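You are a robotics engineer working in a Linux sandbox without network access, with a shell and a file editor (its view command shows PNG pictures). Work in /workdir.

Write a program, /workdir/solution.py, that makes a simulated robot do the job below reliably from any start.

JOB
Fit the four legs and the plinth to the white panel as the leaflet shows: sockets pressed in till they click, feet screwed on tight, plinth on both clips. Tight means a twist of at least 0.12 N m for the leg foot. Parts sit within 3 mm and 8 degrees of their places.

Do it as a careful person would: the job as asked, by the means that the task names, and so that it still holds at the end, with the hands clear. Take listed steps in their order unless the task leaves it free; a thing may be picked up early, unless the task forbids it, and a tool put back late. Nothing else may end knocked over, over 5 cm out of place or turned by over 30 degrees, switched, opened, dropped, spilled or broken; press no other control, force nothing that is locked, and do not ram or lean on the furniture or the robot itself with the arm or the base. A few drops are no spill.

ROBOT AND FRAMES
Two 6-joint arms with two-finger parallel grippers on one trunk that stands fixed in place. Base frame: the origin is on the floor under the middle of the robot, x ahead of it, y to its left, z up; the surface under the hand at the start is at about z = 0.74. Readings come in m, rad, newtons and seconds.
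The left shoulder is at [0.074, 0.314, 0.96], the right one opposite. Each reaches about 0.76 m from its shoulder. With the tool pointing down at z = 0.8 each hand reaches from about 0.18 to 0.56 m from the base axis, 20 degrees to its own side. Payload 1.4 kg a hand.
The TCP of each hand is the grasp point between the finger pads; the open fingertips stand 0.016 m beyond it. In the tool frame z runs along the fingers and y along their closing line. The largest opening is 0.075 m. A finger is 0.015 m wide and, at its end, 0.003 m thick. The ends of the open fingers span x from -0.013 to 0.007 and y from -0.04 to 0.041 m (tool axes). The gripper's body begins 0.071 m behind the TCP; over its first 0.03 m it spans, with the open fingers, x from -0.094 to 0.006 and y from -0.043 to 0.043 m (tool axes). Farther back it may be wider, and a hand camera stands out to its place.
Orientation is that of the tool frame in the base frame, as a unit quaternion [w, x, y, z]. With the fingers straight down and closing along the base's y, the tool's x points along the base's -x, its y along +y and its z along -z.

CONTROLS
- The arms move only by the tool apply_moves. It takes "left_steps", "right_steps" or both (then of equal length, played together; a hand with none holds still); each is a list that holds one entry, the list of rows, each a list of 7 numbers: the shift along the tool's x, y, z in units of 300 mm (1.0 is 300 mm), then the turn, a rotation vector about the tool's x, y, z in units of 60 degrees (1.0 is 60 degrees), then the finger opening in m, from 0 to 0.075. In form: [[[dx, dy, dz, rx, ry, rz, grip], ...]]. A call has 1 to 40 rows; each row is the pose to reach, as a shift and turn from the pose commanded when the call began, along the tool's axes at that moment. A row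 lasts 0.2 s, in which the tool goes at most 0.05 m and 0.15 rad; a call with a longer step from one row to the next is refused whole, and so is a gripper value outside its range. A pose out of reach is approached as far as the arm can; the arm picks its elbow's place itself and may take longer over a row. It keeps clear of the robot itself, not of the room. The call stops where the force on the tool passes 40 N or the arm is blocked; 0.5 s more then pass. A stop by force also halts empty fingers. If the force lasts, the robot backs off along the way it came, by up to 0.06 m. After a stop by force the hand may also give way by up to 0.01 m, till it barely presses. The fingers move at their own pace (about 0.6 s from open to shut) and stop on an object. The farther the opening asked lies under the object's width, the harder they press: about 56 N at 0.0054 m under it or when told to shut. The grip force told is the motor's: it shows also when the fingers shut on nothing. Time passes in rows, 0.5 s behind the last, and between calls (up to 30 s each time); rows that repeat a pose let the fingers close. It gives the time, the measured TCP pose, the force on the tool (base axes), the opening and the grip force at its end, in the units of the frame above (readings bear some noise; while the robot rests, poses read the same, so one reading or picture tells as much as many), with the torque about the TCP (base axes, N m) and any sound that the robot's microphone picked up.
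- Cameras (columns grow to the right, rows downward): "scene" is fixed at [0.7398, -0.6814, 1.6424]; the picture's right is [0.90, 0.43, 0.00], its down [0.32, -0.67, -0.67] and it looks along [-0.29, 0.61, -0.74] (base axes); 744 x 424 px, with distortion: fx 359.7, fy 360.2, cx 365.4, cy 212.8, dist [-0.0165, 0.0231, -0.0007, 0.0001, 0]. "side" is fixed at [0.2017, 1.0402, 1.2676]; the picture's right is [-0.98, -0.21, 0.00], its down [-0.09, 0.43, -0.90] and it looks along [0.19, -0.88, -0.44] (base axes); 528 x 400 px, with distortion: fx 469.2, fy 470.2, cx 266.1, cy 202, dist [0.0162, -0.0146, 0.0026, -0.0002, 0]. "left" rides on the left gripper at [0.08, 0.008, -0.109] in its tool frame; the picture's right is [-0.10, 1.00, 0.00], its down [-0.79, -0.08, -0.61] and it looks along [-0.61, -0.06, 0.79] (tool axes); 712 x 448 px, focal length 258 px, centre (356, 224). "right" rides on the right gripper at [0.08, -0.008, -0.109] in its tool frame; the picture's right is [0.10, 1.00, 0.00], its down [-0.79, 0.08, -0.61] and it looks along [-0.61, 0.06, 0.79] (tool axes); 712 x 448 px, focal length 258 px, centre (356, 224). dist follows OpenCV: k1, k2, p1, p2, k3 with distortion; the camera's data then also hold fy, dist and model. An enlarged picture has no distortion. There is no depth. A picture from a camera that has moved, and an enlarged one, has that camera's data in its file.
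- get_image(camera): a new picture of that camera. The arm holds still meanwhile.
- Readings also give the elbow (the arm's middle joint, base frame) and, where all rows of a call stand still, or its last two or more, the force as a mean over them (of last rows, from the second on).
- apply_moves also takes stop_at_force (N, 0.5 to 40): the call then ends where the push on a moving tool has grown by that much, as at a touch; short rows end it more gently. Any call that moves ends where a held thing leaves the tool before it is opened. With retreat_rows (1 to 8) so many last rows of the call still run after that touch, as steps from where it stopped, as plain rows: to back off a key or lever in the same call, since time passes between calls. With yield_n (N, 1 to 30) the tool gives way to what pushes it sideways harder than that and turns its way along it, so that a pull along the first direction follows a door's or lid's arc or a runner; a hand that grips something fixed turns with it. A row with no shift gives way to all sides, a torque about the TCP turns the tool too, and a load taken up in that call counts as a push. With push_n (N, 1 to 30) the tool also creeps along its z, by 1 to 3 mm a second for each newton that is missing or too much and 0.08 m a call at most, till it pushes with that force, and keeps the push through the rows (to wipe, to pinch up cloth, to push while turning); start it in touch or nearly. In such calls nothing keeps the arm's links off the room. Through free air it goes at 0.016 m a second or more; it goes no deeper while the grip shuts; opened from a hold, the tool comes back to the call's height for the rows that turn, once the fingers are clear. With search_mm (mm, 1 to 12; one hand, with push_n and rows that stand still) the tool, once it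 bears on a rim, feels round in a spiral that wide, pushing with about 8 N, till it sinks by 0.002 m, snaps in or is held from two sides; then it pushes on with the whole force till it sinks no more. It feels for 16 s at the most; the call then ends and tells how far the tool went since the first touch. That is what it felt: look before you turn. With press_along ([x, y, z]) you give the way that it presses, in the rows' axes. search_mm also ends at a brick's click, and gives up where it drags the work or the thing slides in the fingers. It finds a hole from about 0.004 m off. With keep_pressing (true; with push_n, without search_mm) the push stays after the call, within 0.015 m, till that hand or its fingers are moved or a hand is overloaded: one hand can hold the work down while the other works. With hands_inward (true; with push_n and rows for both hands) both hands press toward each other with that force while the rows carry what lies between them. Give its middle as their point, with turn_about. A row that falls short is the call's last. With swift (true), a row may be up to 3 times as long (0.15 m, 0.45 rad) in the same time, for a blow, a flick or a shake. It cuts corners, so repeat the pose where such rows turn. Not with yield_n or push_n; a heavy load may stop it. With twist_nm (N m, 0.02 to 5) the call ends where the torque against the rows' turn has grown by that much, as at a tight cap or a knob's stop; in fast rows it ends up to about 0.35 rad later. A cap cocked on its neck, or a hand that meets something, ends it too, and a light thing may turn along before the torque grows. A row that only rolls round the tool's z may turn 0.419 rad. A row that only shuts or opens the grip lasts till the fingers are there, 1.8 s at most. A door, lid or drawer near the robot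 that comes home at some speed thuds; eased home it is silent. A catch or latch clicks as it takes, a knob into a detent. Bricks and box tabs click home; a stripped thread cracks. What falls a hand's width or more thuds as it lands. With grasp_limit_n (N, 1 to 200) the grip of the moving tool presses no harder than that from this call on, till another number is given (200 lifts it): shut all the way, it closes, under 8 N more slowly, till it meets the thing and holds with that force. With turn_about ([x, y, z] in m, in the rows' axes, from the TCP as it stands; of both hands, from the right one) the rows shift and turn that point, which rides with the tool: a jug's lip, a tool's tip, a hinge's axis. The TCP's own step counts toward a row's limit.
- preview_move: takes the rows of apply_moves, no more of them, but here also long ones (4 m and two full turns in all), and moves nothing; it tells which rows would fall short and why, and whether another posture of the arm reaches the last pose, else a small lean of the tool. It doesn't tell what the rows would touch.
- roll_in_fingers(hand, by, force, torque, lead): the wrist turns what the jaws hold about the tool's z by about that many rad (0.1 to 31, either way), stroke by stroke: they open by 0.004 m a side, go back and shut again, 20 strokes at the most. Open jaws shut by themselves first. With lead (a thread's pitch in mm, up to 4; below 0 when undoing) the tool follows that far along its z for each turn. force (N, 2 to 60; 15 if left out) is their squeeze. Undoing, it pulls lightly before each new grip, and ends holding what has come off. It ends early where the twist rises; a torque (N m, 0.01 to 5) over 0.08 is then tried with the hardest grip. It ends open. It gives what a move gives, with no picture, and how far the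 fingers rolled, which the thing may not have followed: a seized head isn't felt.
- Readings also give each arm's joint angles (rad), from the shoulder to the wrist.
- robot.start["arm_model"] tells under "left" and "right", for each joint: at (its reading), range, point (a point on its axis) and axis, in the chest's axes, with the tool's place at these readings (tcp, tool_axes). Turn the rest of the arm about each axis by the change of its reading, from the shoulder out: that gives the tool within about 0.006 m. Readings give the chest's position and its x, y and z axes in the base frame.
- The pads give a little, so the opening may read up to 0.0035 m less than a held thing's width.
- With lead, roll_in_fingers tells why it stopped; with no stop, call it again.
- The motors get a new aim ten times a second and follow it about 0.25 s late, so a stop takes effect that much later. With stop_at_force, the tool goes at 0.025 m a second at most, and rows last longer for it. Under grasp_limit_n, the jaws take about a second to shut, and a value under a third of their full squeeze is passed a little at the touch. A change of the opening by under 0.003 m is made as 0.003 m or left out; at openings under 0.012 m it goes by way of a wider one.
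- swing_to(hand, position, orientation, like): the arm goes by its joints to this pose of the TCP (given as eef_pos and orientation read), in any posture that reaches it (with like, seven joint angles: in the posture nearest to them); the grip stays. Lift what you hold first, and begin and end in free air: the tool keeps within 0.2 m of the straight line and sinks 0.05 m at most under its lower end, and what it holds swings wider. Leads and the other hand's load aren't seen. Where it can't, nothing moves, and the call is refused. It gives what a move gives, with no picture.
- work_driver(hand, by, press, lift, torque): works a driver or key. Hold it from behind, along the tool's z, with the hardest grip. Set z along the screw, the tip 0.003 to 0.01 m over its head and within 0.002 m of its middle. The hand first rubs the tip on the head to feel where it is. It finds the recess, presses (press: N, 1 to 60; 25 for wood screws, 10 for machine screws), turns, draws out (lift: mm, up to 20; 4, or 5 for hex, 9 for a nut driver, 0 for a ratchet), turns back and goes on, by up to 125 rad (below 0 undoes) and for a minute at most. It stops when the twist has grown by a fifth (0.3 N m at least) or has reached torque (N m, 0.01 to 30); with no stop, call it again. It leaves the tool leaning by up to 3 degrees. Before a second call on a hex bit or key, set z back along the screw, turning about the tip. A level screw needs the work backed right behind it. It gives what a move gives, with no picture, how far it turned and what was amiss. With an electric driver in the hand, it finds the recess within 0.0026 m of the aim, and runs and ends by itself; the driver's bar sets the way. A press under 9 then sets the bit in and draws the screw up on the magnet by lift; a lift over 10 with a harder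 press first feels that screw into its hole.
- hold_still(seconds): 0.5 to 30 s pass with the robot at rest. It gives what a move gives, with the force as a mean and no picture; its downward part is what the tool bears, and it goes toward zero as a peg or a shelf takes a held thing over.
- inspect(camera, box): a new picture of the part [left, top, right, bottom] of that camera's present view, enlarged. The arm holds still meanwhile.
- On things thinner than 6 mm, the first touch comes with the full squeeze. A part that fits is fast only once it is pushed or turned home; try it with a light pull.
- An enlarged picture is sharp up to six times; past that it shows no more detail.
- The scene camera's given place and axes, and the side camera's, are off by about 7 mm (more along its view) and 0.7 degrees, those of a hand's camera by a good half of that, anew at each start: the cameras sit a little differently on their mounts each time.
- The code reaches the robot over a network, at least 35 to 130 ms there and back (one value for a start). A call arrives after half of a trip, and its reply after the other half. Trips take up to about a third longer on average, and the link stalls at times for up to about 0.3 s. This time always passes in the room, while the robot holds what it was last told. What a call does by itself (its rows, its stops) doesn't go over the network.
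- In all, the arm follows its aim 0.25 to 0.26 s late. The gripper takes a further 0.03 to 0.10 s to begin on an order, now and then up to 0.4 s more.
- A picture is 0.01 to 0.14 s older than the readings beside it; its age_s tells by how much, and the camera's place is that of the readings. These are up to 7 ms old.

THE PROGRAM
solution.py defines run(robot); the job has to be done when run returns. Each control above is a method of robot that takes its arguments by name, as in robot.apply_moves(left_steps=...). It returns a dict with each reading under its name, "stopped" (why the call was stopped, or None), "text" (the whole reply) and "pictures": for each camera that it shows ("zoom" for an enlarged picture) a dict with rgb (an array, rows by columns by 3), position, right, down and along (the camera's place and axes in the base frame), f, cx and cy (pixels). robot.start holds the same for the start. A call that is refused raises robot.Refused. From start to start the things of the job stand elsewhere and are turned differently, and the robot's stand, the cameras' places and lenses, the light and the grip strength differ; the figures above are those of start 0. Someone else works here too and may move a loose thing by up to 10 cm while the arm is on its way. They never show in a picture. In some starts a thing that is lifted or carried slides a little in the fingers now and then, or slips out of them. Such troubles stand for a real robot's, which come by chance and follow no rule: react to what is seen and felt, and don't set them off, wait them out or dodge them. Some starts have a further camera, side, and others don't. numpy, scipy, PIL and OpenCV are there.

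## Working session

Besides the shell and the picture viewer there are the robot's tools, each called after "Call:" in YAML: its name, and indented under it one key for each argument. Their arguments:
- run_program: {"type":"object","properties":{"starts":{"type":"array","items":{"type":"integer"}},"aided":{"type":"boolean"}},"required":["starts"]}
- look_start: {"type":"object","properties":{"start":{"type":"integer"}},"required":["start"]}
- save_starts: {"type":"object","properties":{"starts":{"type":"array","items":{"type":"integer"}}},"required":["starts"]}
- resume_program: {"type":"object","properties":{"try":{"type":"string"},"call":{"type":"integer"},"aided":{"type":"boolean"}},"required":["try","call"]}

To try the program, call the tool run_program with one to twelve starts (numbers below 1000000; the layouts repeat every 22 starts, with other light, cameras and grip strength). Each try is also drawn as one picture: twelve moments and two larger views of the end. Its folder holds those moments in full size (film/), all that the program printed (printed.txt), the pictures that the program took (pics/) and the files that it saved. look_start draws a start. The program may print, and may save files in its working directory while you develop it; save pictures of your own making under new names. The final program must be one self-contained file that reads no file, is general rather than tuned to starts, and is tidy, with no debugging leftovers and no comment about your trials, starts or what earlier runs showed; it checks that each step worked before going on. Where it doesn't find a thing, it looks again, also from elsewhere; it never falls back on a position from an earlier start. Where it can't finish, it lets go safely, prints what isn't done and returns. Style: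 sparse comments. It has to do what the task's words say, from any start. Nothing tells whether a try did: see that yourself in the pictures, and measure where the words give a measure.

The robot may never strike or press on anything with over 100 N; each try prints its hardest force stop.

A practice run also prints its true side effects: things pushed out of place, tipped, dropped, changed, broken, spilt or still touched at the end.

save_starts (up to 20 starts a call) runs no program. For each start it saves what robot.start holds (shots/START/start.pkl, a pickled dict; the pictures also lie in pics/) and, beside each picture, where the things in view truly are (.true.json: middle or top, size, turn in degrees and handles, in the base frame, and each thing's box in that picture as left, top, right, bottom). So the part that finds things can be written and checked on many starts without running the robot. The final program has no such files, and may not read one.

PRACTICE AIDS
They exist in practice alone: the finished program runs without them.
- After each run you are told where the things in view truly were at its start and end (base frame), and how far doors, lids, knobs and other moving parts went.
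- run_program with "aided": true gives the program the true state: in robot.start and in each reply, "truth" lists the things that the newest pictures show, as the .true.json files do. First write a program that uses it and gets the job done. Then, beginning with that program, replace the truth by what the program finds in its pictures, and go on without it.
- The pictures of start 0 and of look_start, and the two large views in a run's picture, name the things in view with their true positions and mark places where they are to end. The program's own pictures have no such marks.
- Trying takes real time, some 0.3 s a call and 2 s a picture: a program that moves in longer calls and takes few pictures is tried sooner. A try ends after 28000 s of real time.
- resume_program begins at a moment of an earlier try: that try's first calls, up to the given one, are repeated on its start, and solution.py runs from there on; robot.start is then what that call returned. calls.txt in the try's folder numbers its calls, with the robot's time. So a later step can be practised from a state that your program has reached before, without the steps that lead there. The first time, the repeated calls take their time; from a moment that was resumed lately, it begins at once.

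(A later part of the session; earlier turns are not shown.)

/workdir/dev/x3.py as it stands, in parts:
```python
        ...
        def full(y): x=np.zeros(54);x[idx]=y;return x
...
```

Call:
resume_program:
  try: "011_start2"
  call: 25
  aided: true

```text
start 2: the program ran to its end; ended at 40 s after 6 calls; force stops 0; side effects: none; picture: runs/012_start2/film.png
truly, at the start (base frame, m): leg tube middle [0.3, 0.429, 0.803], turned -15.0 degrees; leg tube middle [0.439, 0.523, 0.803], turned 159.0 degrees; leg tube middle [0.582, 0.303, 0.803], turned 83.0 degrees; leg tube middle [0.588, 0.471, 0.803], turned 169.0 degrees; plinth clip middle [0.506, 0.33, 0.748], turned 109.0 degrees; plinth clip middle [0.528, 0.224, 0.748], turned -166.0 degrees; plinth board middle [0.455, -0.43, 0.82], turned -172.0 degrees; leg socket middle [0.236, 0.325, 0.76], turned -127.0 degrees; leg socket middle [0.246, 0.232, 0.76], turned -71.0 degrees; leg socket middle [0.486, 0.416, 0.76], turned 25.0 degrees; leg socket middle [0.406, 0.225, 0.767], turned -90.0 degrees; leg foot middle [0.359, -0.254, 0.768], turned -84.0 degrees; leg foot middle [0.644, -0.254, 0.762], turned 115.0 degrees; leg foot middle [0.264, -0.205, 0.762], turned 110.0 degrees; leg foot middle [0.455, -0.332, 0.768], turned -84.0 degrees; end unit floor middle [0.41, 0.0, 0.749], turned -90.0 degrees
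truly, at the end (base frame, m): leg tube middle [0.296, 0.423, 0.803], turned -13.0 degrees; leg tube middle [0.439, 0.523, 0.803], turned 159.0 degrees; leg tube middle [0.582, 0.303, 0.803], turned 83.0 degrees; leg tube middle [0.588, 0.471, 0.803], turned 169.0 degrees; plinth clip middle [0.506, 0.33, 0.748], turned 109.0 degrees; plinth clip middle [0.528, 0.224, 0.748], turned -166.0 degrees; plinth board middle [0.455, -0.43, 0.82], turned -172.0 degrees; leg socket middle [0.236, 0.325, 0.76], turned -127.0 degrees; leg socket middle [0.246, 0.232, 0.76], turned -71.0 degrees; leg socket middle [0.486, 0.416, 0.76], turned 25.0 degrees; leg socket middle [0.408, 0.226, 0.778], turned -90.0 degrees; leg foot middle [0.359, -0.254, 0.768], turned -84.0 degrees; leg foot middle [0.644, -0.254, 0.762], turned 115.0 degrees; leg foot middle [0.264, -0.205, 0.762], turned 110.0 degrees; leg foot middle [0.455, -0.332, 0.768], turned -84.0 degrees; socket block middle [0.36, 0.269, 0.749], turned -92.0 degrees
 left t 36.2 p [0.3019 0.432  0.8489] err [1.9 3.  3.9] rot [ 0.8 -0.2  0.4] F [-0.5, 0.6, 2.2] T [0.03, 0.07, 0.04] w 0.0749 0.0 q [-0.447, 0.209, 0.0, 2.124, 0.719, 1.545, -0.44] None
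 left t 38.2 p [0.3022 0.4311 0.8484] err [2.2 2.1 3.4] rot [ 0.5 -0.3  0.1] F [1.8, 0.9, 3.7] T [0.0, 0.1, -0.01] w 0.032 58.8 q [-0.447, 0.211, 0.0, 2.126, 0.717, 1.539, -0.442] None
 left t 40.1 p [0.2983 0.4289 0.9762] err [ -1.7  -0.1 -23.8] rot [0.1 0.6 0.3] F [0.0, -1.2, -0.2] T [-0.03, -0.02, 0.01] w 0.0 45.9 q [-0.445, 0.082, 0.0, 1.744, 1.246, 1.541, -0.438] stopped in row 4 (left hand): the held thing left the tool; the commanded pose is now the measured one
[]  [0.1422, -0.2989, 1.2171]
left joints allow a turn about the tool's z of: [1.571, -2.618]
chest position: [-0.0001, -0.0001, 0.9597]
chest axes: [[1.0, 0.0, 0.0], [0.0, 1.0, 0.0], [0.0, 0.0, 1.0]]
stopped in row 4 (left hand): the held thing left the tool; the commanded pose is now the measured one
```

```bash
cd /workdir
cat > dev/p1_math.py <<'E'
"""Fits four legs and a plinth to the panel: sockets, tubes, clips, feet, plinth."""
import itertools

import cv2
import numpy as np
from scipy import ndimage
from scipy.optimize import least_squares
from scipy.spatial import ConvexHull
from scipy.spatial.transform import Rotation

MM = 0.001
DEG = np.pi / 180
TABLE = 0.74
X, Y, Z = np.eye(3)


class Trouble(Exception):
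    """A step did not work; it may be tried again."""


class Slipped(Trouble):
    """The held part has left the fingers."""


# ---------------------------------------------------------------- poses

def norm(v):
    return np.linalg.norm(v, axis=-1)


def unit(v):
    return v / np.maximum(norm(v), 1e-12)[..., None]


def turn(w):
    return cv2.Rodrigues(np.asarray(w, float))[0]


def turn_of(R):
    return Rotation.from_matrix(R[..., :3, :3]).as_rotvec()


def pose(p=(0, 0, 0), R=None):
    T = np.eye(4)
    T[:3, 3] = p
    if R is not None:
        T[:3, :3] = R
    return T


def inv(T):
    return pose(-T[:3, :3].T @ T[:3, 3], T[:3, :3].T)


def apply(T, points):
    return np.asarray(points, float) @ T[:3, :3].T + T[:3, 3]


def nudged(T, shift=(0, 0, 0), w=(0, 0, 0)):
    """T shifted and turned about its own origin, along the world's axes."""
    return pose(T[:3, 3] + shift, turn(w) @ T[:3, :3])


def gap(A, B):
    """The shift and turn that take A to B."""
    return np.r_[B[:3, 3] - A[:3, 3], turn_of(B[:3, :3] @ A[:3, :3].T)]


def between(A, B, t):
    d = gap(A, B) * t
    return nudged(A, d[:3], d[3:])


def onto(a, b):
    """The shortest turn that takes direction a to b."""
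    c = np.cross(a, b)
    return (unit(c) if norm(c) > 1e-9 else X) * np.arctan2(norm(c), a @ b)


def lean(T):
    return np.arccos(np.clip(T[2, 2], -1, 1))


def wrap(angle):
    return (angle + np.pi) % (2 * np.pi) - np.pi


def ring(n):
    t = np.arange(n) * 2 * np.pi / n
    return np.c_[np.cos(t), np.sin(t), np.zeros(n)]


# ---------------------------------------------------------------- arm kinematics

DOWN = np.diag([-1.0, 1.0, -1.0])
LINKS = np.array([[0, 0, 0], [0.02, 0, 0], [0, 0, 0.264], [0.245, 0, 0.06], [0, 0, -0.074], [0, 0, 0]])
AXES = [2, 1, 1, 1, 0, 2]
TCP = np.array([0.044, 0, 0.1663])
LOW = np.array([-2.0, -1.35, -1.17, -2.9, -1.4, -1.95])
HIGH = np.array([2.0, 1.9, 1.36, -0.15, 1.4, 1.95])
STIFFNESS = np.array([80.0, 80, 80, 10, 10, 10])


def pointing(heading, tilt=0.0):
    """Tool axes with the fingers down, then tilted up toward the heading."""
    return turn(Z * heading) @ turn(-Y * tilt) @ DOWN


def chain(base, q):
    """Tool poses, joint places and joint axes for joint angles q (..., 6)."""
    q = np.asarray(q, float)
    R = np.broadcast_to(np.eye(3), q.shape[:-1] + (3, 3)).copy()
    p = base
    places, axes = [], []
    for i, k in enumerate(AXES):
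        p = p + R @ LINKS[i]
        places.append(p)
        axes.append(R[..., k].copy())
        c, s = np.cos(q[..., i, None]), np.sin(q[..., i, None])
        a, b = R[..., (k + 1) % 3].copy(), R[..., (k + 2) % 3].copy()
        R[..., (k + 1) % 3], R[..., (k + 2) % 3] = c * a + s * b, c * b - s * a
    T = np.zeros(q.shape[:-1] + (4, 4))
    T[..., :3, :3] = R @ DOWN
    T[..., :3, 3] = p + T[..., :3, :3] @ TCP
    T[..., 3, 3] = 1
    return T, np.stack(places, -2), np.stack(axes, -2)


def joints_for(base, T):
    """Joint angles for tool poses T (..., 4, 4); NaN out of reach."""
    R = T[..., :3, :3]
    w = T[..., :3, 3] - R @ TCP - base
    yaw = np.arctan2(w[..., 1], w[..., 0])
    c, s = np.cos(yaw)[..., None], np.sin(yaw)[..., None]
    M = R @ DOWN
    m0, m1 = c * M[..., 0, :] + s * M[..., 1, :], c * M[..., 1, :] - s * M[..., 0, :]
    pitch = np.arctan2(m0[..., 2], M[..., 2, 2])
    r = np.hypot(w[..., 0], w[..., 1]) - LINKS[1, 0] - LINKS[4, 2] * np.sin(pitch)
    h = w[..., 2] - LINKS[4, 2] * np.cos(pitch)
    upper, fore = norm(LINKS[2:4])
    cos = (r * r + h * h - upper ** 2 - fore ** 2) / (2 * upper * fore)
    bend = np.arccos(np.where(abs(cos) <= 1, cos, np.nan))
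    shoulder = np.arctan2(r, h) - np.arctan2(fore * np.sin(bend), upper + fore * cos)
    elbow = bend - np.arctan2(LINKS[3, 0], LINKS[3, 2])
    return np.stack([yaw, shoulder, elbow, pitch - shoulder - elbow,
                     np.arcsin(np.clip(-m1[..., 2], -1, 1)), np.arctan2(m1[..., 0], m1[..., 1])], -1)


def slack(q):
    """How far the joints stay from their ends; below zero where q can't be had."""
    return np.nan_to_num(np.minimum(q - LOW, HIGH - q), nan=-9.0).min(-1)


def own_weight(base, q):
    """Rough torque of the arm's own weight on each joint."""
    T, places, axes = chain(base, q)
    middles = [(places[..., i, :] + places[..., i + 1, :]) / 2 for i in (1, 2, 3, 4)]
    middles.append(places[..., 5, :] + 0.07 * T[..., :3, 2])
    torque = np.zeros(np.shape(q))
    for i, (weight, middle) in enumerate(zip((14.4, 9.6, 4.6, 3.9, 5.9), middles), 2):
        arm = middle[..., None, :] - places[..., :i, :]
        torque[..., :i] += weight * (arm[..., 0] * axes[..., :i, 1] - arm[..., 1] * axes[..., :i, 0])
    return torque

E
cat > dev/p2_shapes.py <<'E'

# ---------------------------------------------------------------- shapes

BLACK, GREY, IVORY = np.array([80.0, 79, 84]), np.array([118.0, 118, 124]), np.array([235.0, 226, 196])
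WHITE, BLUE, GREEN = np.array([240.0, 238, 232]), np.array([65.0, 95, 170]), np.array([175.0, 195, 165])
WOOD, HOLE = np.array([165.0, 140, 102]), np.array([85.0, 65, 45])


class Round:
    """A cylinder or sleeve on the z axis; sizes in mm."""

    def __init__(self, low, high, outer, colour, inner=0.0, at=(0, 0)):
        self.low, self.high, self.outer, self.inner = (v * MM for v in (low, high, outer, inner))
        self.colour, self.side, self.at = colour, colour * 0.55, np.r_[at, 0] * MM

    def hit(self, o, d):
        """Distance along each ray from o, the surface's normal, and how much light gets there."""
        o = o - self.at
        a, b = (d[:, :2] ** 2).sum(1) + 1e-12, d[:, :2] @ o[:2]

        def span(r):
            root = b * b - a * (o[:2] @ o[:2] - r * r)
            root = np.sqrt(np.where(root > 0, root, np.nan))
            return (-b - root) / a, (-b + root) / a

        t0, t1 = (self.low - o[2]) / (d[:, 2] + 1e-12), (self.high - o[2]) / (d[:, 2] + 1e-12)
        near, far = span(self.outer)
        cap = np.minimum(t0, t1)
        t, out = np.maximum(near, cap), np.minimum(far, np.maximum(t0, t1))
        wall, bore = near > cap, np.zeros(len(d), bool)
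        if self.inner:
            near, far = span(self.inner)
            bore = (near < t) & (far > t)
            t = np.where(bore, far, t)
        t = np.where((t < out) & (t > 0), t, np.inf)
        radial = unit((o + np.minimum(t, 9)[:, None] * d) * [1, 1, 0]) * np.where(bore, -1, 1)[:, None]
        return t, np.where((wall | bore)[:, None], radial, -np.sign(d[:, 2:]) * Z), np.where(bore, 0.7, 1.0)

    def edges(self, eye, step):
        points, tangents = [], []
        heights = (self.high, self.low) if self.high - self.low > MM else (self.high,)
        for r in filter(None, (self.outer, self.inner)):
            c = ring(int(np.clip(2 * np.pi * r / step, 14, 90)))
            points += [c * r + Z * z for z in heights]
            tangents += [np.cross(Z, c)] * len(heights)
        eye = (eye - self.at) * [1, 1, 0]
        if norm(eye) > self.outer and self.high - self.low > 2 * step:
            z = np.arange(self.low + step, self.high - step / 2, step)[:, None]
            for sign in (1, -1):
                points.append(turn(Z * sign * np.arccos(self.outer / norm(eye))) @ unit(eye) * self.outer + z * Z)
                tangents.append(Z + 0 * z)
        return np.vstack(points) + self.at, np.vstack(tangents)

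    def distance(self, p):
        r = np.hypot(p[..., 0] - self.at[0], p[..., 1] - self.at[1]) - self.outer
        h = np.maximum(self.low - p[..., 2], p[..., 2] - self.high)
        return np.hypot(np.maximum(r, 0), np.maximum(h, 0)) + np.minimum(np.maximum(r, h), 0)

    def skin(self, step):
        heights = np.linspace(self.low, self.high, int((self.high - self.low) / step) + 2)
        return np.vstack([ring(12) * self.outer + Z * z for z in heights]) + self.at


class Block:
    """The convex hull of some corners; sizes in mm."""

    def __init__(self, corners, colour, side=None):
        self.corners = np.array(corners, float) * MM
        self.colour, self.side = colour, colour * 0.6 if side is None else side
        self.planes = np.unique(ConvexHull(self.corners).equations.round(7) + 0.0, axis=0)
        on = abs(self.corners @ self.planes[:, :3].T + self.planes[:, 3]) < 1e-6
        self.lines = [(self.corners[i], self.corners[j]) for i, j in itertools.combinations(range(len(on)), 2)
                      if (on[i] & on[j]).sum() > 1]
        self.known = {}

    def hit(self, o, d):
        rate = d @ self.planes[:, :3].T + 1e-12
        t = -(self.planes[:, :3] @ o + self.planes[:, 3]) / rate
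        entry = np.where(rate < 0, t, -np.inf)
        near, far = entry.max(1), np.where(rate > 0, t, np.inf).min(1)
        return np.where((near < far) & (near > 0), near, np.inf), self.planes[entry.argmax(1), :3], np.ones(len(d))

    def edges(self, eye, step):
        if step not in self.known:
            points, tangents = [np.zeros((0, 3))], [np.zeros((0, 3))]
            for a, b in self.lines:
                n = min(int(norm(b - a) / step + 0.5), 50)
                points.append(a + (np.arange(n)[:, None] + 1) / (n + 1) * (b - a))
                tangents.append(np.tile(unit(b - a), (n, 1)))
            self.known[step] = np.vstack(points), np.vstack(tangents)
        return self.known[step]

    def distance(self, p):
        return (p @ self.planes[:, :3].T + self.planes[:, 3]).max(-1)

    def skin(self, step):
        return np.vstack([self.corners, self.edges(None, step)[0]])


def box(x, y, z, colour=BLACK, side=None):
    return Block(list(itertools.product(x, y, z)), colour, side)


class Body:
    """A rigid thing: its kind, its solids and its pose."""

    def __init__(self, kind, T, solids=None):
        self.kind, self.T, self.solids = kind, T, solids or SHAPES[kind]
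        self.points = np.vstack([s.skin(10 * MM) for s in self.solids])
        self.centre = (self.points.min(0) + self.points.max(0)) / 2
        self.radius = norm(self.points - self.centre).max()

    @property
    def middle(self):
        return apply(self.T, self.centre)

    def distance(self, points):
        local = apply(inv(self.T), points)
        return np.min([s.distance(local) for s in self.solids], 0)


HOLES = [(65, 100), (65, -100), (-95, 100), (-95, -100)]
PEG, SOCKET_FLOOR, SOCKET_TOP, TUBE_TOP, CLIP_TOP, PAD_LOW, FOOT_TOP = 11, 15, 41, 126, 16, 32, 44
SLOT_HEIGHT, PLINTH_TOP = 30, 145

SHAPES = {
    "panel": [box((-135, 135), (-150, 150), (-18, 0), WHITE, HOLE * 1.3),
              box((123, 133), (-148, 148), (0, 0.02), BLUE)] + [Round(0, 0.02, 7.2, HOLE, at=at) for at in HOLES],
    "socket": [Round(0, PEG, 7, BLACK), Round(PEG, SOCKET_FLOOR, 28, BLACK),
               Round(SOCKET_FLOOR, SOCKET_TOP, 22, BLACK, 18)],
    "tube": [Round(0, 96, 17, BLACK), Round(96, TUBE_TOP, 17, BLACK, 11.5)],
    "clip": [Round(0, CLIP_TOP, 21, IVORY, 18), box((20, 32), (-3, 3), (0, CLIP_TOP), IVORY),
             Block([(x, s * y, z) for x in (32, 35) for s in (1, -1)
                    for y, z in ((5, 0), (10, 4), (10, 12), (5, 16))], IVORY)],
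    "foot": [Round(0, 26, 10, GREY), Round(26, PAD_LOW, 15, GREY), Round(PAD_LOW, FOOT_TOP, 25.7, GREY)],
    "plinth": [box((0, 16), (-150, 150), (0, PLINTH_TOP), GREEN)] + [
        box(x, (c + s * y0, c + s * y1), (SLOT_HEIGHT - h, SLOT_HEIGHT + h))
        for c in (100, -100) for s in (1, -1)
        for x, y0, y1, h in (((-8, -5), 5, 14, 16), ((-5, 0), 11, 14, 16), ((-1, 0), 14, 26, 9))],
}


def fingers(width, grow=0.0):
    """The two fingers in the tool frame, each in a lower and an upper piece."""
    sections = ((16, -6, 3), (-25, -32, 11), (-48, -55, 20), (-58, -93, 25), (-71, -93, 25))
    return [Block([(x, s * y, z + (grow if z > 0 else 0)) for z, back, thick in piece
                   for x in (7 + grow, back - grow) for y in (width / 2 / MM - grow, width / 2 / MM + thick + grow)],
                  BLACK * 0.7) for s in (1, -1) for piece in (sections[:3], sections[2:])]


HOUSING = [box((-94, 7), (-46, 46), (-101, -68)), Round(-200, -101, 31, BLACK, at=(-44, 0))]
CAMERA_ARM = [box((72, 104), (-20, 20), (-135, -103)), box((-15, 72), (-12, 12), (-124, -113))]

E
cat > dev/p3_vision.py <<'E'

# ---------------------------------------------------------------- pictures and model fitting

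class View:
    """A picture, its camera's pose, and the bodies of the robot that hide a part of it."""

    def __init__(self, picture, T, hidden=()):
        self.rgb, self.T, self.hidden = np.asarray(picture["rgb"]), T, list(hidden)
        self.f, self.centre = picture["f"], np.array([picture["cx"], picture["cy"]]) - PIXEL_ORIGIN
        self.size = np.array(self.rgb.shape[1::-1])

    @property
    def eye(self):
        return self.T[:3, 3]

    def project(self, points):
        p = (np.asarray(points) - self.eye) @ self.T[:3, :3]
        return self.centre + self.f * p[..., :2] / np.maximum(p[..., 2:], 1e-3), p[..., 2]

    def rays(self, pixels):
        return unit(np.c_[(pixels - self.centre) / self.f, np.ones(len(pixels))]) @ self.T[:3, :3].T

    def inside(self, pixels, border=1):
        return ((pixels >= border) & (pixels < self.size - 1 - border)).all(-1)

    def shows(self, points, others=()):
        """Which points lie in the picture with nothing in front of them."""
        pixels, depth = self.project(points)
        front = trace(self.eye, unit(points - self.eye), self.hidden + list(others))[0]
        return self.inside(pixels) & (depth > 0.02) & (front > norm(points - self.eye))


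PIXEL_ORIGIN = 0.5


def trace(eye, rays, bodies):
    """For each ray the distance to the first body, that body's number and its expected colour."""
    depth, owner, colour = np.full(len(rays), np.inf), np.full(len(rays), -1), np.tile(WOOD, (len(rays), 1))
    for k, body in enumerate(bodies):
        to = body.middle - eye
        near = np.flatnonzero((to @ to - np.maximum(rays @ to, 0) ** 2) < body.radius ** 2 * 1.1)
        if not len(near):
            continue
        R = body.T[:3, :3]
        o, d = (eye - body.T[:3, 3]) @ R, rays[near] @ R
        for solid in body.solids:
            t, normal, light = solid.hit(o, d)
            first = t < depth[near]
            if first.any():
                up = np.clip(normal[first] @ R[2], -0.2, 1)[:, None]
                i = near[first]
                depth[i], owner[i] = t[first], k
                colour[i] = (solid.side + up * (solid.colour - solid.side)) * light[first, None]
    return depth, owner, colour


def expected_edges(body, view, others, step, outline):
    """The body's edge points that should show: places, pixels, normals and colour steps across them."""
    local_eye = apply(inv(body.T), view.eye)
    points, tangents = (np.vstack(v) for v in zip(*(s.edges(local_eye, step) for s in body.solids)))
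    points, tangents = apply(body.T, points), tangents @ body.T[:3, :3].T
    pixels, depth = view.project(points)
    keep = view.inside(pixels, 4) & (depth > 0.03)
    points, tangents, pixels, depth = points[keep], tangents[keep], pixels[keep], depth[keep]
    normals = unit(view.project(points + 1e-5 * tangents)[0] - pixels)[:, ::-1] * [1, -1]
    aside = normals * (0.12 * MM * view.f / depth)[:, None]
    bodies = [body] + list(others) + view.hidden
    far, owner, colour = trace(view.eye, view.rays(np.vstack([pixels - aside, pixels + aside])), bodies)
    far, owner, colour = far.reshape(2, -1), owner.reshape(2, -1), colour.reshape(2, -1, 3)
    behind = far - norm(points - view.eye)
    change = np.log(colour[1] + 10) - np.log(colour[0] + 10)
    keep = ((owner == 0) & (abs(behind) < 3.5 * MM)).any(0) & (behind > -3.5 * MM).all(0)
    keep &= (owner <= len(others)).all(0) & (norm(change) > 0.3)
    if outline:
        keep &= norm(change) > 0.8
    return points[keep], pixels[keep], normals[keep], change[keep]


def find_edges(view, pixels, normals, change, reach):
    """How far along its normal each expected edge lies in the picture, and how plain it is there."""
    pitch = max(0.5, reach / 20)
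    s = np.arange(-int(reach / pitch) - 5, int(reach / pitch) + 6) * pitch
    along = normals[:, ::-1] * [1, -1]
    profile = 0
    for side in (-1.0, 0.0, 1.0):
        at = ((pixels + side * along)[:, None] + s[:, None] * normals[:, None]).astype(np.float32)
        profile = profile + cv2.remap(view.rgb, at, None, cv2.INTER_LINEAR, borderMode=cv2.BORDER_REPLICATE) / 3.0
    way = unit(change)[:, None]
    level = (np.log(profile + 10) * way).sum(2)
    rise = level[:, 6:] - level[:, :-6]
    peak = (rise[:, 1:-1] >= rise[:, :-2]) & (rise[:, 1:-1] >= rise[:, 2:])
    merit = np.minimum(rise[:, 1:-1] / norm(change)[:, None], 0.5) * peak * (1 - 0.5 * (s[4:-4] / s[-4]) ** 2)
    best, rows = merit.argmax(1), np.arange(len(pixels))
    level = (profile ** EDGE_POWER * way).sum(2)
    slope = (level[:, 2:] - level[:, :-2])[rows[:, None], best[:, None] + np.arange(7)]
    weight = np.maximum(slope - 0.5 * slope.max(1, keepdims=True), 0) + 1e-9
    offset = s[best + 4] + (weight * np.arange(-3, 4)).sum(1) / weight.sum(1) * pitch
    return offset, merit[rows, best]


EDGE_POWER = 1.0


def refine(body, views, doubt, others=(), reaches=(6, 3, 1.5, 1), prior=None, step=2.5 * MM):
    """Fits the body's pose to its edges in the views.

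    doubt is the prior's spread (mm and degrees, world axes) or its 6 x 6 information.
    Returns the share of the expected edges that were found in place, their number and the fit's information.
    """
    prior = body.T.copy() if prior is None else prior
    if np.ndim(doubt) == 1:
        doubt = np.diag((np.array(doubt) * np.repeat([MM, DEG], 3)) ** -2.0)
    share, count, information = 0.0, 0, np.zeros((6, 6))
    for reach in reaches:
        slopes, misses, plain, scales = [], [], [], []
        for view in views:
            points, pixels, normals, change = expected_edges(body, view, others, step, reach > 4)
            if not len(points):
                continue
            p = (points - view.eye) @ view.T[:3, :3]
            scale = view.f / p[:, 2]
            offset, merit = find_edges(view, pixels, normals, change, max(2.0, reach * MM * np.median(scale)))
            across = np.c_[normals, -(normals * p[:, :2]).sum(1) / p[:, 2]] * scale[:, None] @ view.T[:3, :3].T
            slopes.append(np.c_[across, np.cross(points - body.T[:3, 3], across)])
            misses.append(offset)
            plain.append(merit > 0.1)
            scales.append(scale)
        if not slopes:
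            return 0.0, 0, information
        J, miss, plain, scale = (np.concatenate(v) for v in (slopes, misses, plain, scales))
        noise = 0.3 + 0.12 * MM * scale
        d, pull = np.zeros(6), doubt @ gap(body.T, prior)
        for soft in (1.0, 0.7, 0.45, 0.3, 0.2, 0.2):
            width = np.maximum(noise * 1.5, soft * reach * MM * scale)
            weight = plain / (1 + ((miss - J @ d) / width) ** 2) ** 2 / (noise + width / 3) ** 2 / 4
            information = J.T @ (J * weight[:, None])
            d = np.linalg.solve(information + doubt, J.T @ (weight * miss) + pull)
        body.T = nudged(body.T, d[:3], d[3:])
        count = int((plain & (abs(miss - J @ d) < 2.2 * noise)).sum())
        share = count / len(miss)
    return share, count, information

E
cat > dev/tools.py <<'E'
import glob,json,pickle,sys,time
import numpy as np,cv2
src=''.join(open(f).read() for f in sorted(glob.glob('/workdir/dev/p[0-9]*.py')))
exec(compile(src,'sol','exec'))
open('/tmp/sol_src.py','w').write(src)
np.set_printoptions(precision=4,suppress=True,linewidth=170)
def load_view(png):
    j=json.load(open(png[:-4]+'.json'));j['rgb']=np.ascontiguousarray(cv2.imread(png)[:,:,::-1])
    return View(j,pose(j['position'],Rotation.from_matrix(np.array([j['right'],j['down'],j['along']]).T).as_matrix()))
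def draw(view,bodies,others=(),scale=1,im=None,gain=1.0,col=(0,255,0)):
    if im is None: im=cv2.resize(np.clip(255*(view.rgb[:,:,::-1]/255.)**(1/gain),0,255).astype('uint8'),None,fx=scale,fy=scale,interpolation=cv2.INTER_CUBIC)
    for b in bodies:
        _,px,_,_=expected_edges(b,view,[o for o in list(bodies)+list(others) if o is not b],1.5*MM,False)
        for u in px: cv2.circle(im,tuple(np.round(((u+.5)*scale-.5)*16).astype(int)),10,col,-1,cv2.LINE_AA,4)
    return im
def grid(ims,cols,out='/tmp/a.png'):
    h=max(i.shape[0] for i in ims);w=max(i.shape[1] for i in ims)
    ims=[cv2.copyMakeBorder(i,0,h-i.shape[0],0,w-i.shape[1],0) for i in ims]
    while len(ims)%cols: ims.append(ims[0]*0)
    cv2.imwrite(out,np.vstack([np.hstack(ims[i:i+cols]) for i in range(0,len(ims),cols)]))
E
cat > dev/x5.py <<'E'
from tools import *
import tools
r='runs/006_start8/pics/'
def at(view,px,z):
    d=view.rays(np.array([px],float))[0];return view.eye+d*(z-view.eye[2])/d[2]
ims=[]
W=712/600
for f,kind,px,z,yaw in [('002','socket',(290*528/600,110*400/377),41,0),('016','socket',(320*W,260*W),41,0),('017','tube',(297*W,222*W),126,0),('015','clip',(343*W,280*W),16,204),('004','clip',(280*528/600,181*400/377),16,-79),('005','foot',(302*528/600,150*400/377),44,0)]:
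    v=load_view(r+f+'_zoom.png');b=Body(kind,pose(at(v,px,TABLE+z*MM)-Z*z*MM,turn(Z*yaw*DEG)))
    t=time.time();print(f,refine(b,[v],[10,10,10,3,3,15],reaches=(6,6,3,3,1.5,1))[:2],time.time()-t,b.T[:3,3],np.degrees(turn_of(b.T)))
    ims.append(cv2.resize(draw(v,[b],gain=1.4),(712,448)))
grid(ims,3)
E
python3 dev/x5.py
```

```text
002 (0.706140350877193, 161) 0.018630266189575195 [0.533  0.4666 0.7383] [0.4327 0.225  0.0044]
016 (0.8, 164) 0.015372037887573242 [0.5715 0.2764 0.7403] [ 0.5821 -1.3888  0.0006]
017 (0.6266666666666667, 47) 0.009969949722290039 [0.4339 0.3589 0.7326] [ 0.1523  3.8639 -0.0398]
015 (0.6853146853146853, 98) 0.012079000473022461 [0.5703 0.194  0.742 ] [   2.8561   -1.6808 -154.1884]
004 (0.8217054263565892, 106) 0.011104822158813477 [0.6282 0.4184 0.7399] [  0.3543   0.1407 -77.1337]
005 (0.6766917293233082, 90) 0.011349678039550781 [ 0.6627 -0.2134  0.7394] [-0.1288 -0.0444  0.0007]
```

View /tmp/a.png

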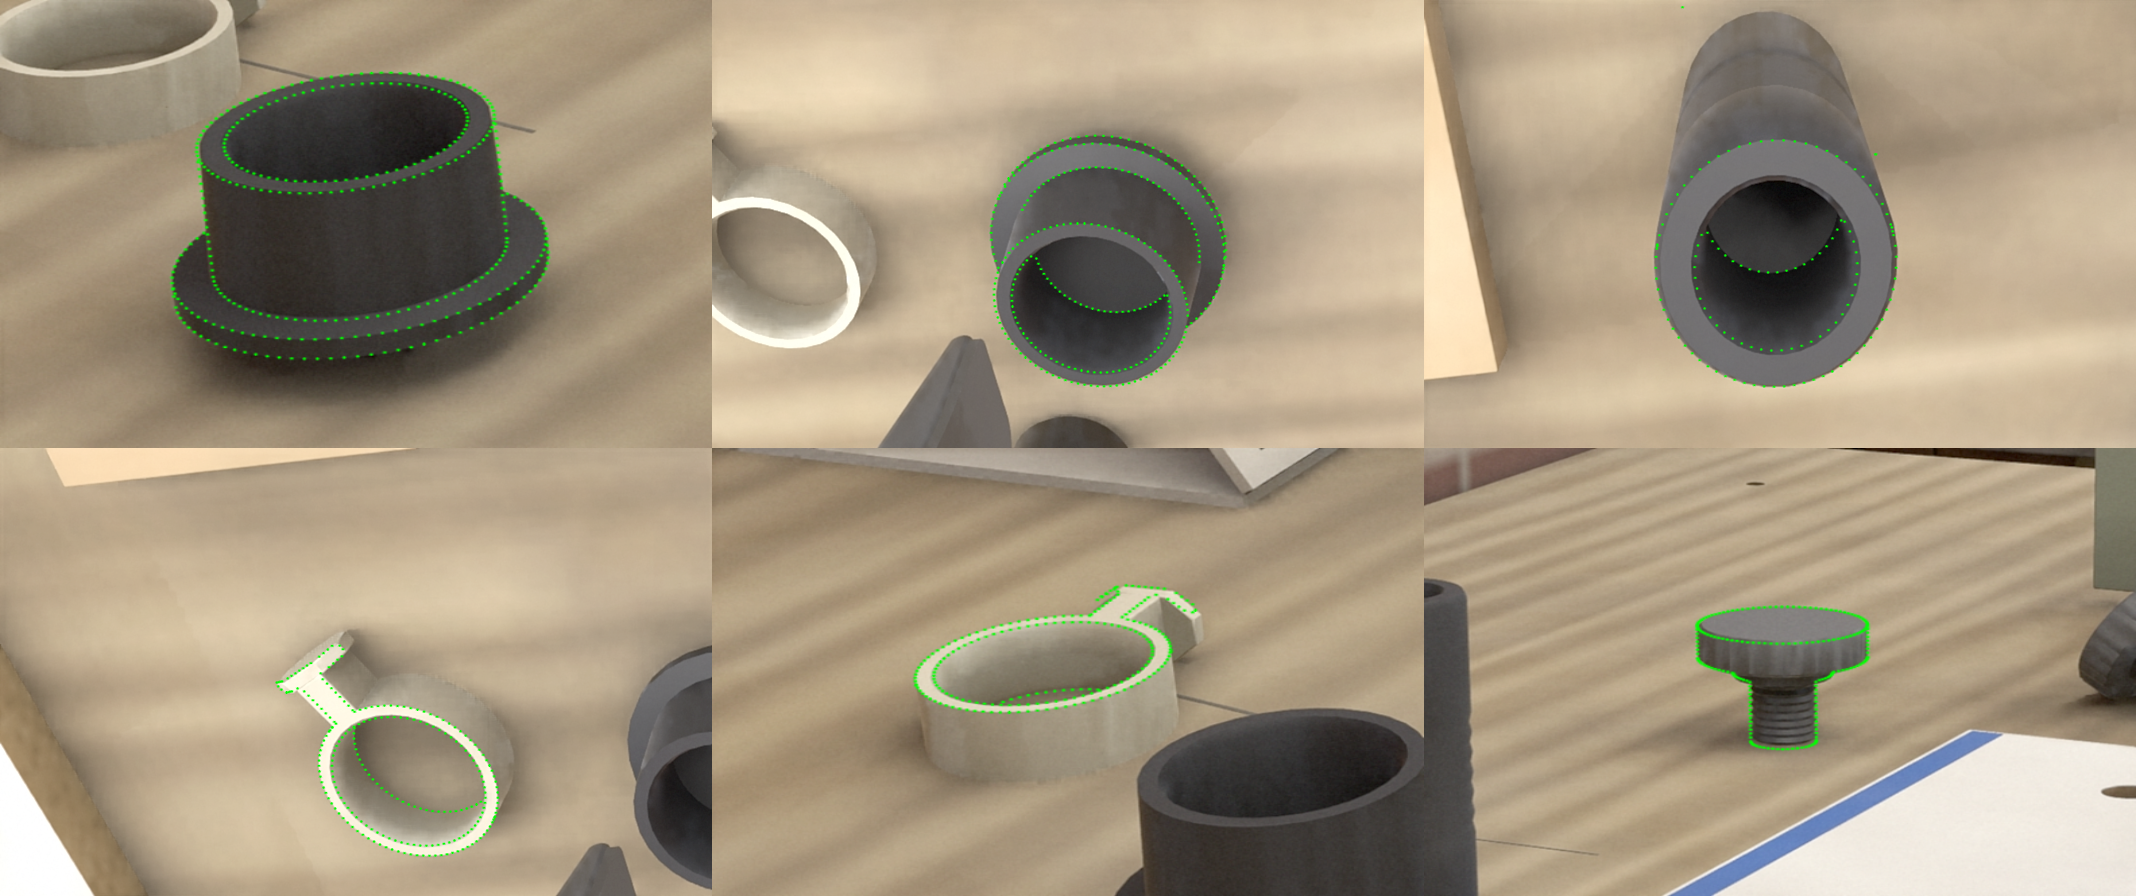

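```bash
cd /workdir && ls dev runs && cat dev/p1_math.py
```

```text
dev:
lib0.py
mont.py
p1_math.py
p2_shapes.py
p3_vision.py
tools.py
x1.py
x2.py
x3.py
x4.py
x5.py

runs:
002_start0
003_start1
004_start1
005_start1
006_start8
007_start2
008_start2
008_start3
008_start9
009_start2
010_start2
011_start2
012_start2
"""Fits four legs and a plinth to the panel: sockets, tubes, clips, feet, plinth."""
import itertools

import cv2
import numpy as np
from scipy import ndimage
from scipy.optimize import least_squares
from scipy.spatial import ConvexHull
from scipy.spatial.transform import Rotation

MM = 0.001
DEG = np.pi / 180
TABLE = 0.74
X, Y, Z = np.eye(3)


class Trouble(Exception):
    """A step did not work; it may be tried again."""


class Slipped(Trouble):
    """The held part has left the fingers."""


# ---------------------------------------------------------------- poses

def norm(v):
    return np.linalg.norm(v, axis=-1)


def unit(v):
    return v / np.maximum(norm(v), 1e-12)[..., None]


def turn(w):
    return cv2.Rodrigues(np.asarray(w, float))[0]


def turn_of(R):
    return Rotation.from_matrix(R[..., :3, :3]).as_rotvec()


def pose(p=(0, 0, 0), R=None):
    T = np.eye(4)
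    T[:3, 3] = p
    if R is not None:
        T[:3, :3] = R
    return T


def inv(T):
    return pose(-T[:3, :3].T @ T[:3, 3], T[:3, :3].T)


def apply(T, points):
    return np.asarray(points, float) @ T[:3, :3].T + T[:3, 3]


def nudged(T, shift=(0, 0, 0), w=(0, 0, 0)):
    """T shifted and turned about its own origin, along the world's axes."""
    return pose(T[:3, 3] + shift, turn(w) @ T[:3, :3])


def gap(A, B):
    """The shift and turn that take A to B."""
    return np.r_[B[:3, 3] - A[:3, 3], turn_of(B[:3, :3] @ A[:3, :3].T)]


def between(A, B, t):
    d = gap(A, B) * t
    return nudged(A, d[:3], d[3:])


def onto(a, b):
    """The shortest turn that takes direction a to b."""
    c = np.cross(a, b)
    return (unit(c) if norm(c) > 1e-9 else X) * np.arctan2(norm(c), a @ b)


def lean(T):
    return np.arccos(np.clip(T[2, 2], -1, 1))


def wrap(angle):
    return (angle + np.pi) % (2 * np.pi) - np.pi


def ring(n):
    t = np.arange(n) * 2 * np.pi / n
    return np.c_[np.cos(t), np.sin(t), np.zeros(n)]


# ---------------------------------------------------------------- arm kinematics

DOWN = np.diag([-1.0, 1.0, -1.0])
LINKS = np.array([[0, 0, 0], [0.02, 0, 0], [0, 0, 0.264], [0.245, 0, 0.06], [0, 0, -0.074], [0, 0, 0]])
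AXES = [2, 1, 1, 1, 0, 2]
TCP = np.array([0.044, 0, 0.1663])
LOW = np.array([-2.0, -1.35, -1.17, -2.9, -1.4, -1.95])
HIGH = np.array([2.0, 1.9, 1.36, -0.15, 1.4, 1.95])
STIFFNESS = np.array([80.0, 80, 80, 10, 10, 10])


def pointing(heading, tilt=0.0):
    """Tool axes with the fingers down, then tilted up toward the heading."""
    return turn(Z * heading) @ turn(-Y * tilt) @ DOWN


def chain(base, q):
    """Tool poses, joint places and joint axes for joint angles q (..., 6)."""
    q = np.asarray(q, float)
    R = np.broadcast_to(np.eye(3), q.shape[:-1] + (3, 3)).copy()
    p = base
    places, axes = [], []
    for i, k in enumerate(AXES):
        p = p + R @ LINKS[i]
        places.append(p)
        axes.append(R[..., k].copy())
        c, s = np.cos(q[..., i, None]), np.sin(q[..., i, None])
        a, b = R[..., (k + 1) % 3].copy(), R[..., (k + 2) % 3].copy()
        R[..., (k + 1) % 3], R[..., (k + 2) % 3] = c * a + s * b, c * b - s * a
    T = np.zeros(q.shape[:-1] + (4, 4))
    T[..., :3, :3] = R @ DOWN
    T[..., :3, 3] = p + T[..., :3, :3] @ TCP
    T[..., 3, 3] = 1
    return T, np.stack(places, -2), np.stack(axes, -2)


def joints_for(base, T):
    """Joint angles for tool poses T (..., 4, 4); NaN out of reach."""
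    R = T[..., :3, :3]
    w = T[..., :3, 3] - R @ TCP - base
    yaw = np.arctan2(w[..., 1], w[..., 0])
    c, s = np.cos(yaw)[..., None], np.sin(yaw)[..., None]
    M = R @ DOWN
    m0, m1 = c * M[..., 0, :] + s * M[..., 1, :], c * M[..., 1, :] - s * M[..., 0, :]
    pitch = np.arctan2(m0[..., 2], M[..., 2, 2])
    r = np.hypot(w[..., 0], w[..., 1]) - LINKS[1, 0] - LINKS[4, 2] * np.sin(pitch)
    h = w[..., 2] - LINKS[4, 2] * np.cos(pitch)
    upper, fore = norm(LINKS[2:4])
    cos = (r * r + h * h - upper ** 2 - fore ** 2) / (2 * upper * fore)
    bend = np.arccos(np.where(abs(cos) <= 1, cos, np.nan))
    shoulder = np.arctan2(r, h) - np.arctan2(fore * np.sin(bend), upper + fore * cos)
    elbow = bend - np.arctan2(LINKS[3, 0], LINKS[3, 2])
    return np.stack([yaw, shoulder, elbow, pitch - shoulder - elbow,
                     np.arcsin(np.clip(-m1[..., 2], -1, 1)), np.arctan2(m1[..., 0], m1[..., 1])], -1)


def slack(q):
    """How far the joints stay from their ends; below zero where q can't be had."""
    return np.nan_to_num(np.minimum(q - LOW, HIGH - q), nan=-9.0).min(-1)


def own_weight(base, q):
    """Rough torque of the arm's own weight on each joint."""
    T, places, axes = chain(base, q)
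    middles = [(places[..., i, :] + places[..., i + 1, :]) / 2 for i in (1, 2, 3, 4)]
    middles.append(places[..., 5, :] + 0.07 * T[..., :3, 2])
    torque = np.zeros(np.shape(q))
    for i, (weight, middle) in enumerate(zip((14.4, 9.6, 4.6, 3.9, 5.9), middles), 2):
        arm = middle[..., None, :] - places[..., :i, :]
        torque[..., :i] += weight * (arm[..., 0] * axes[..., :i, 1] - arm[..., 1] * axes[..., :i, 0])
    return torque
```

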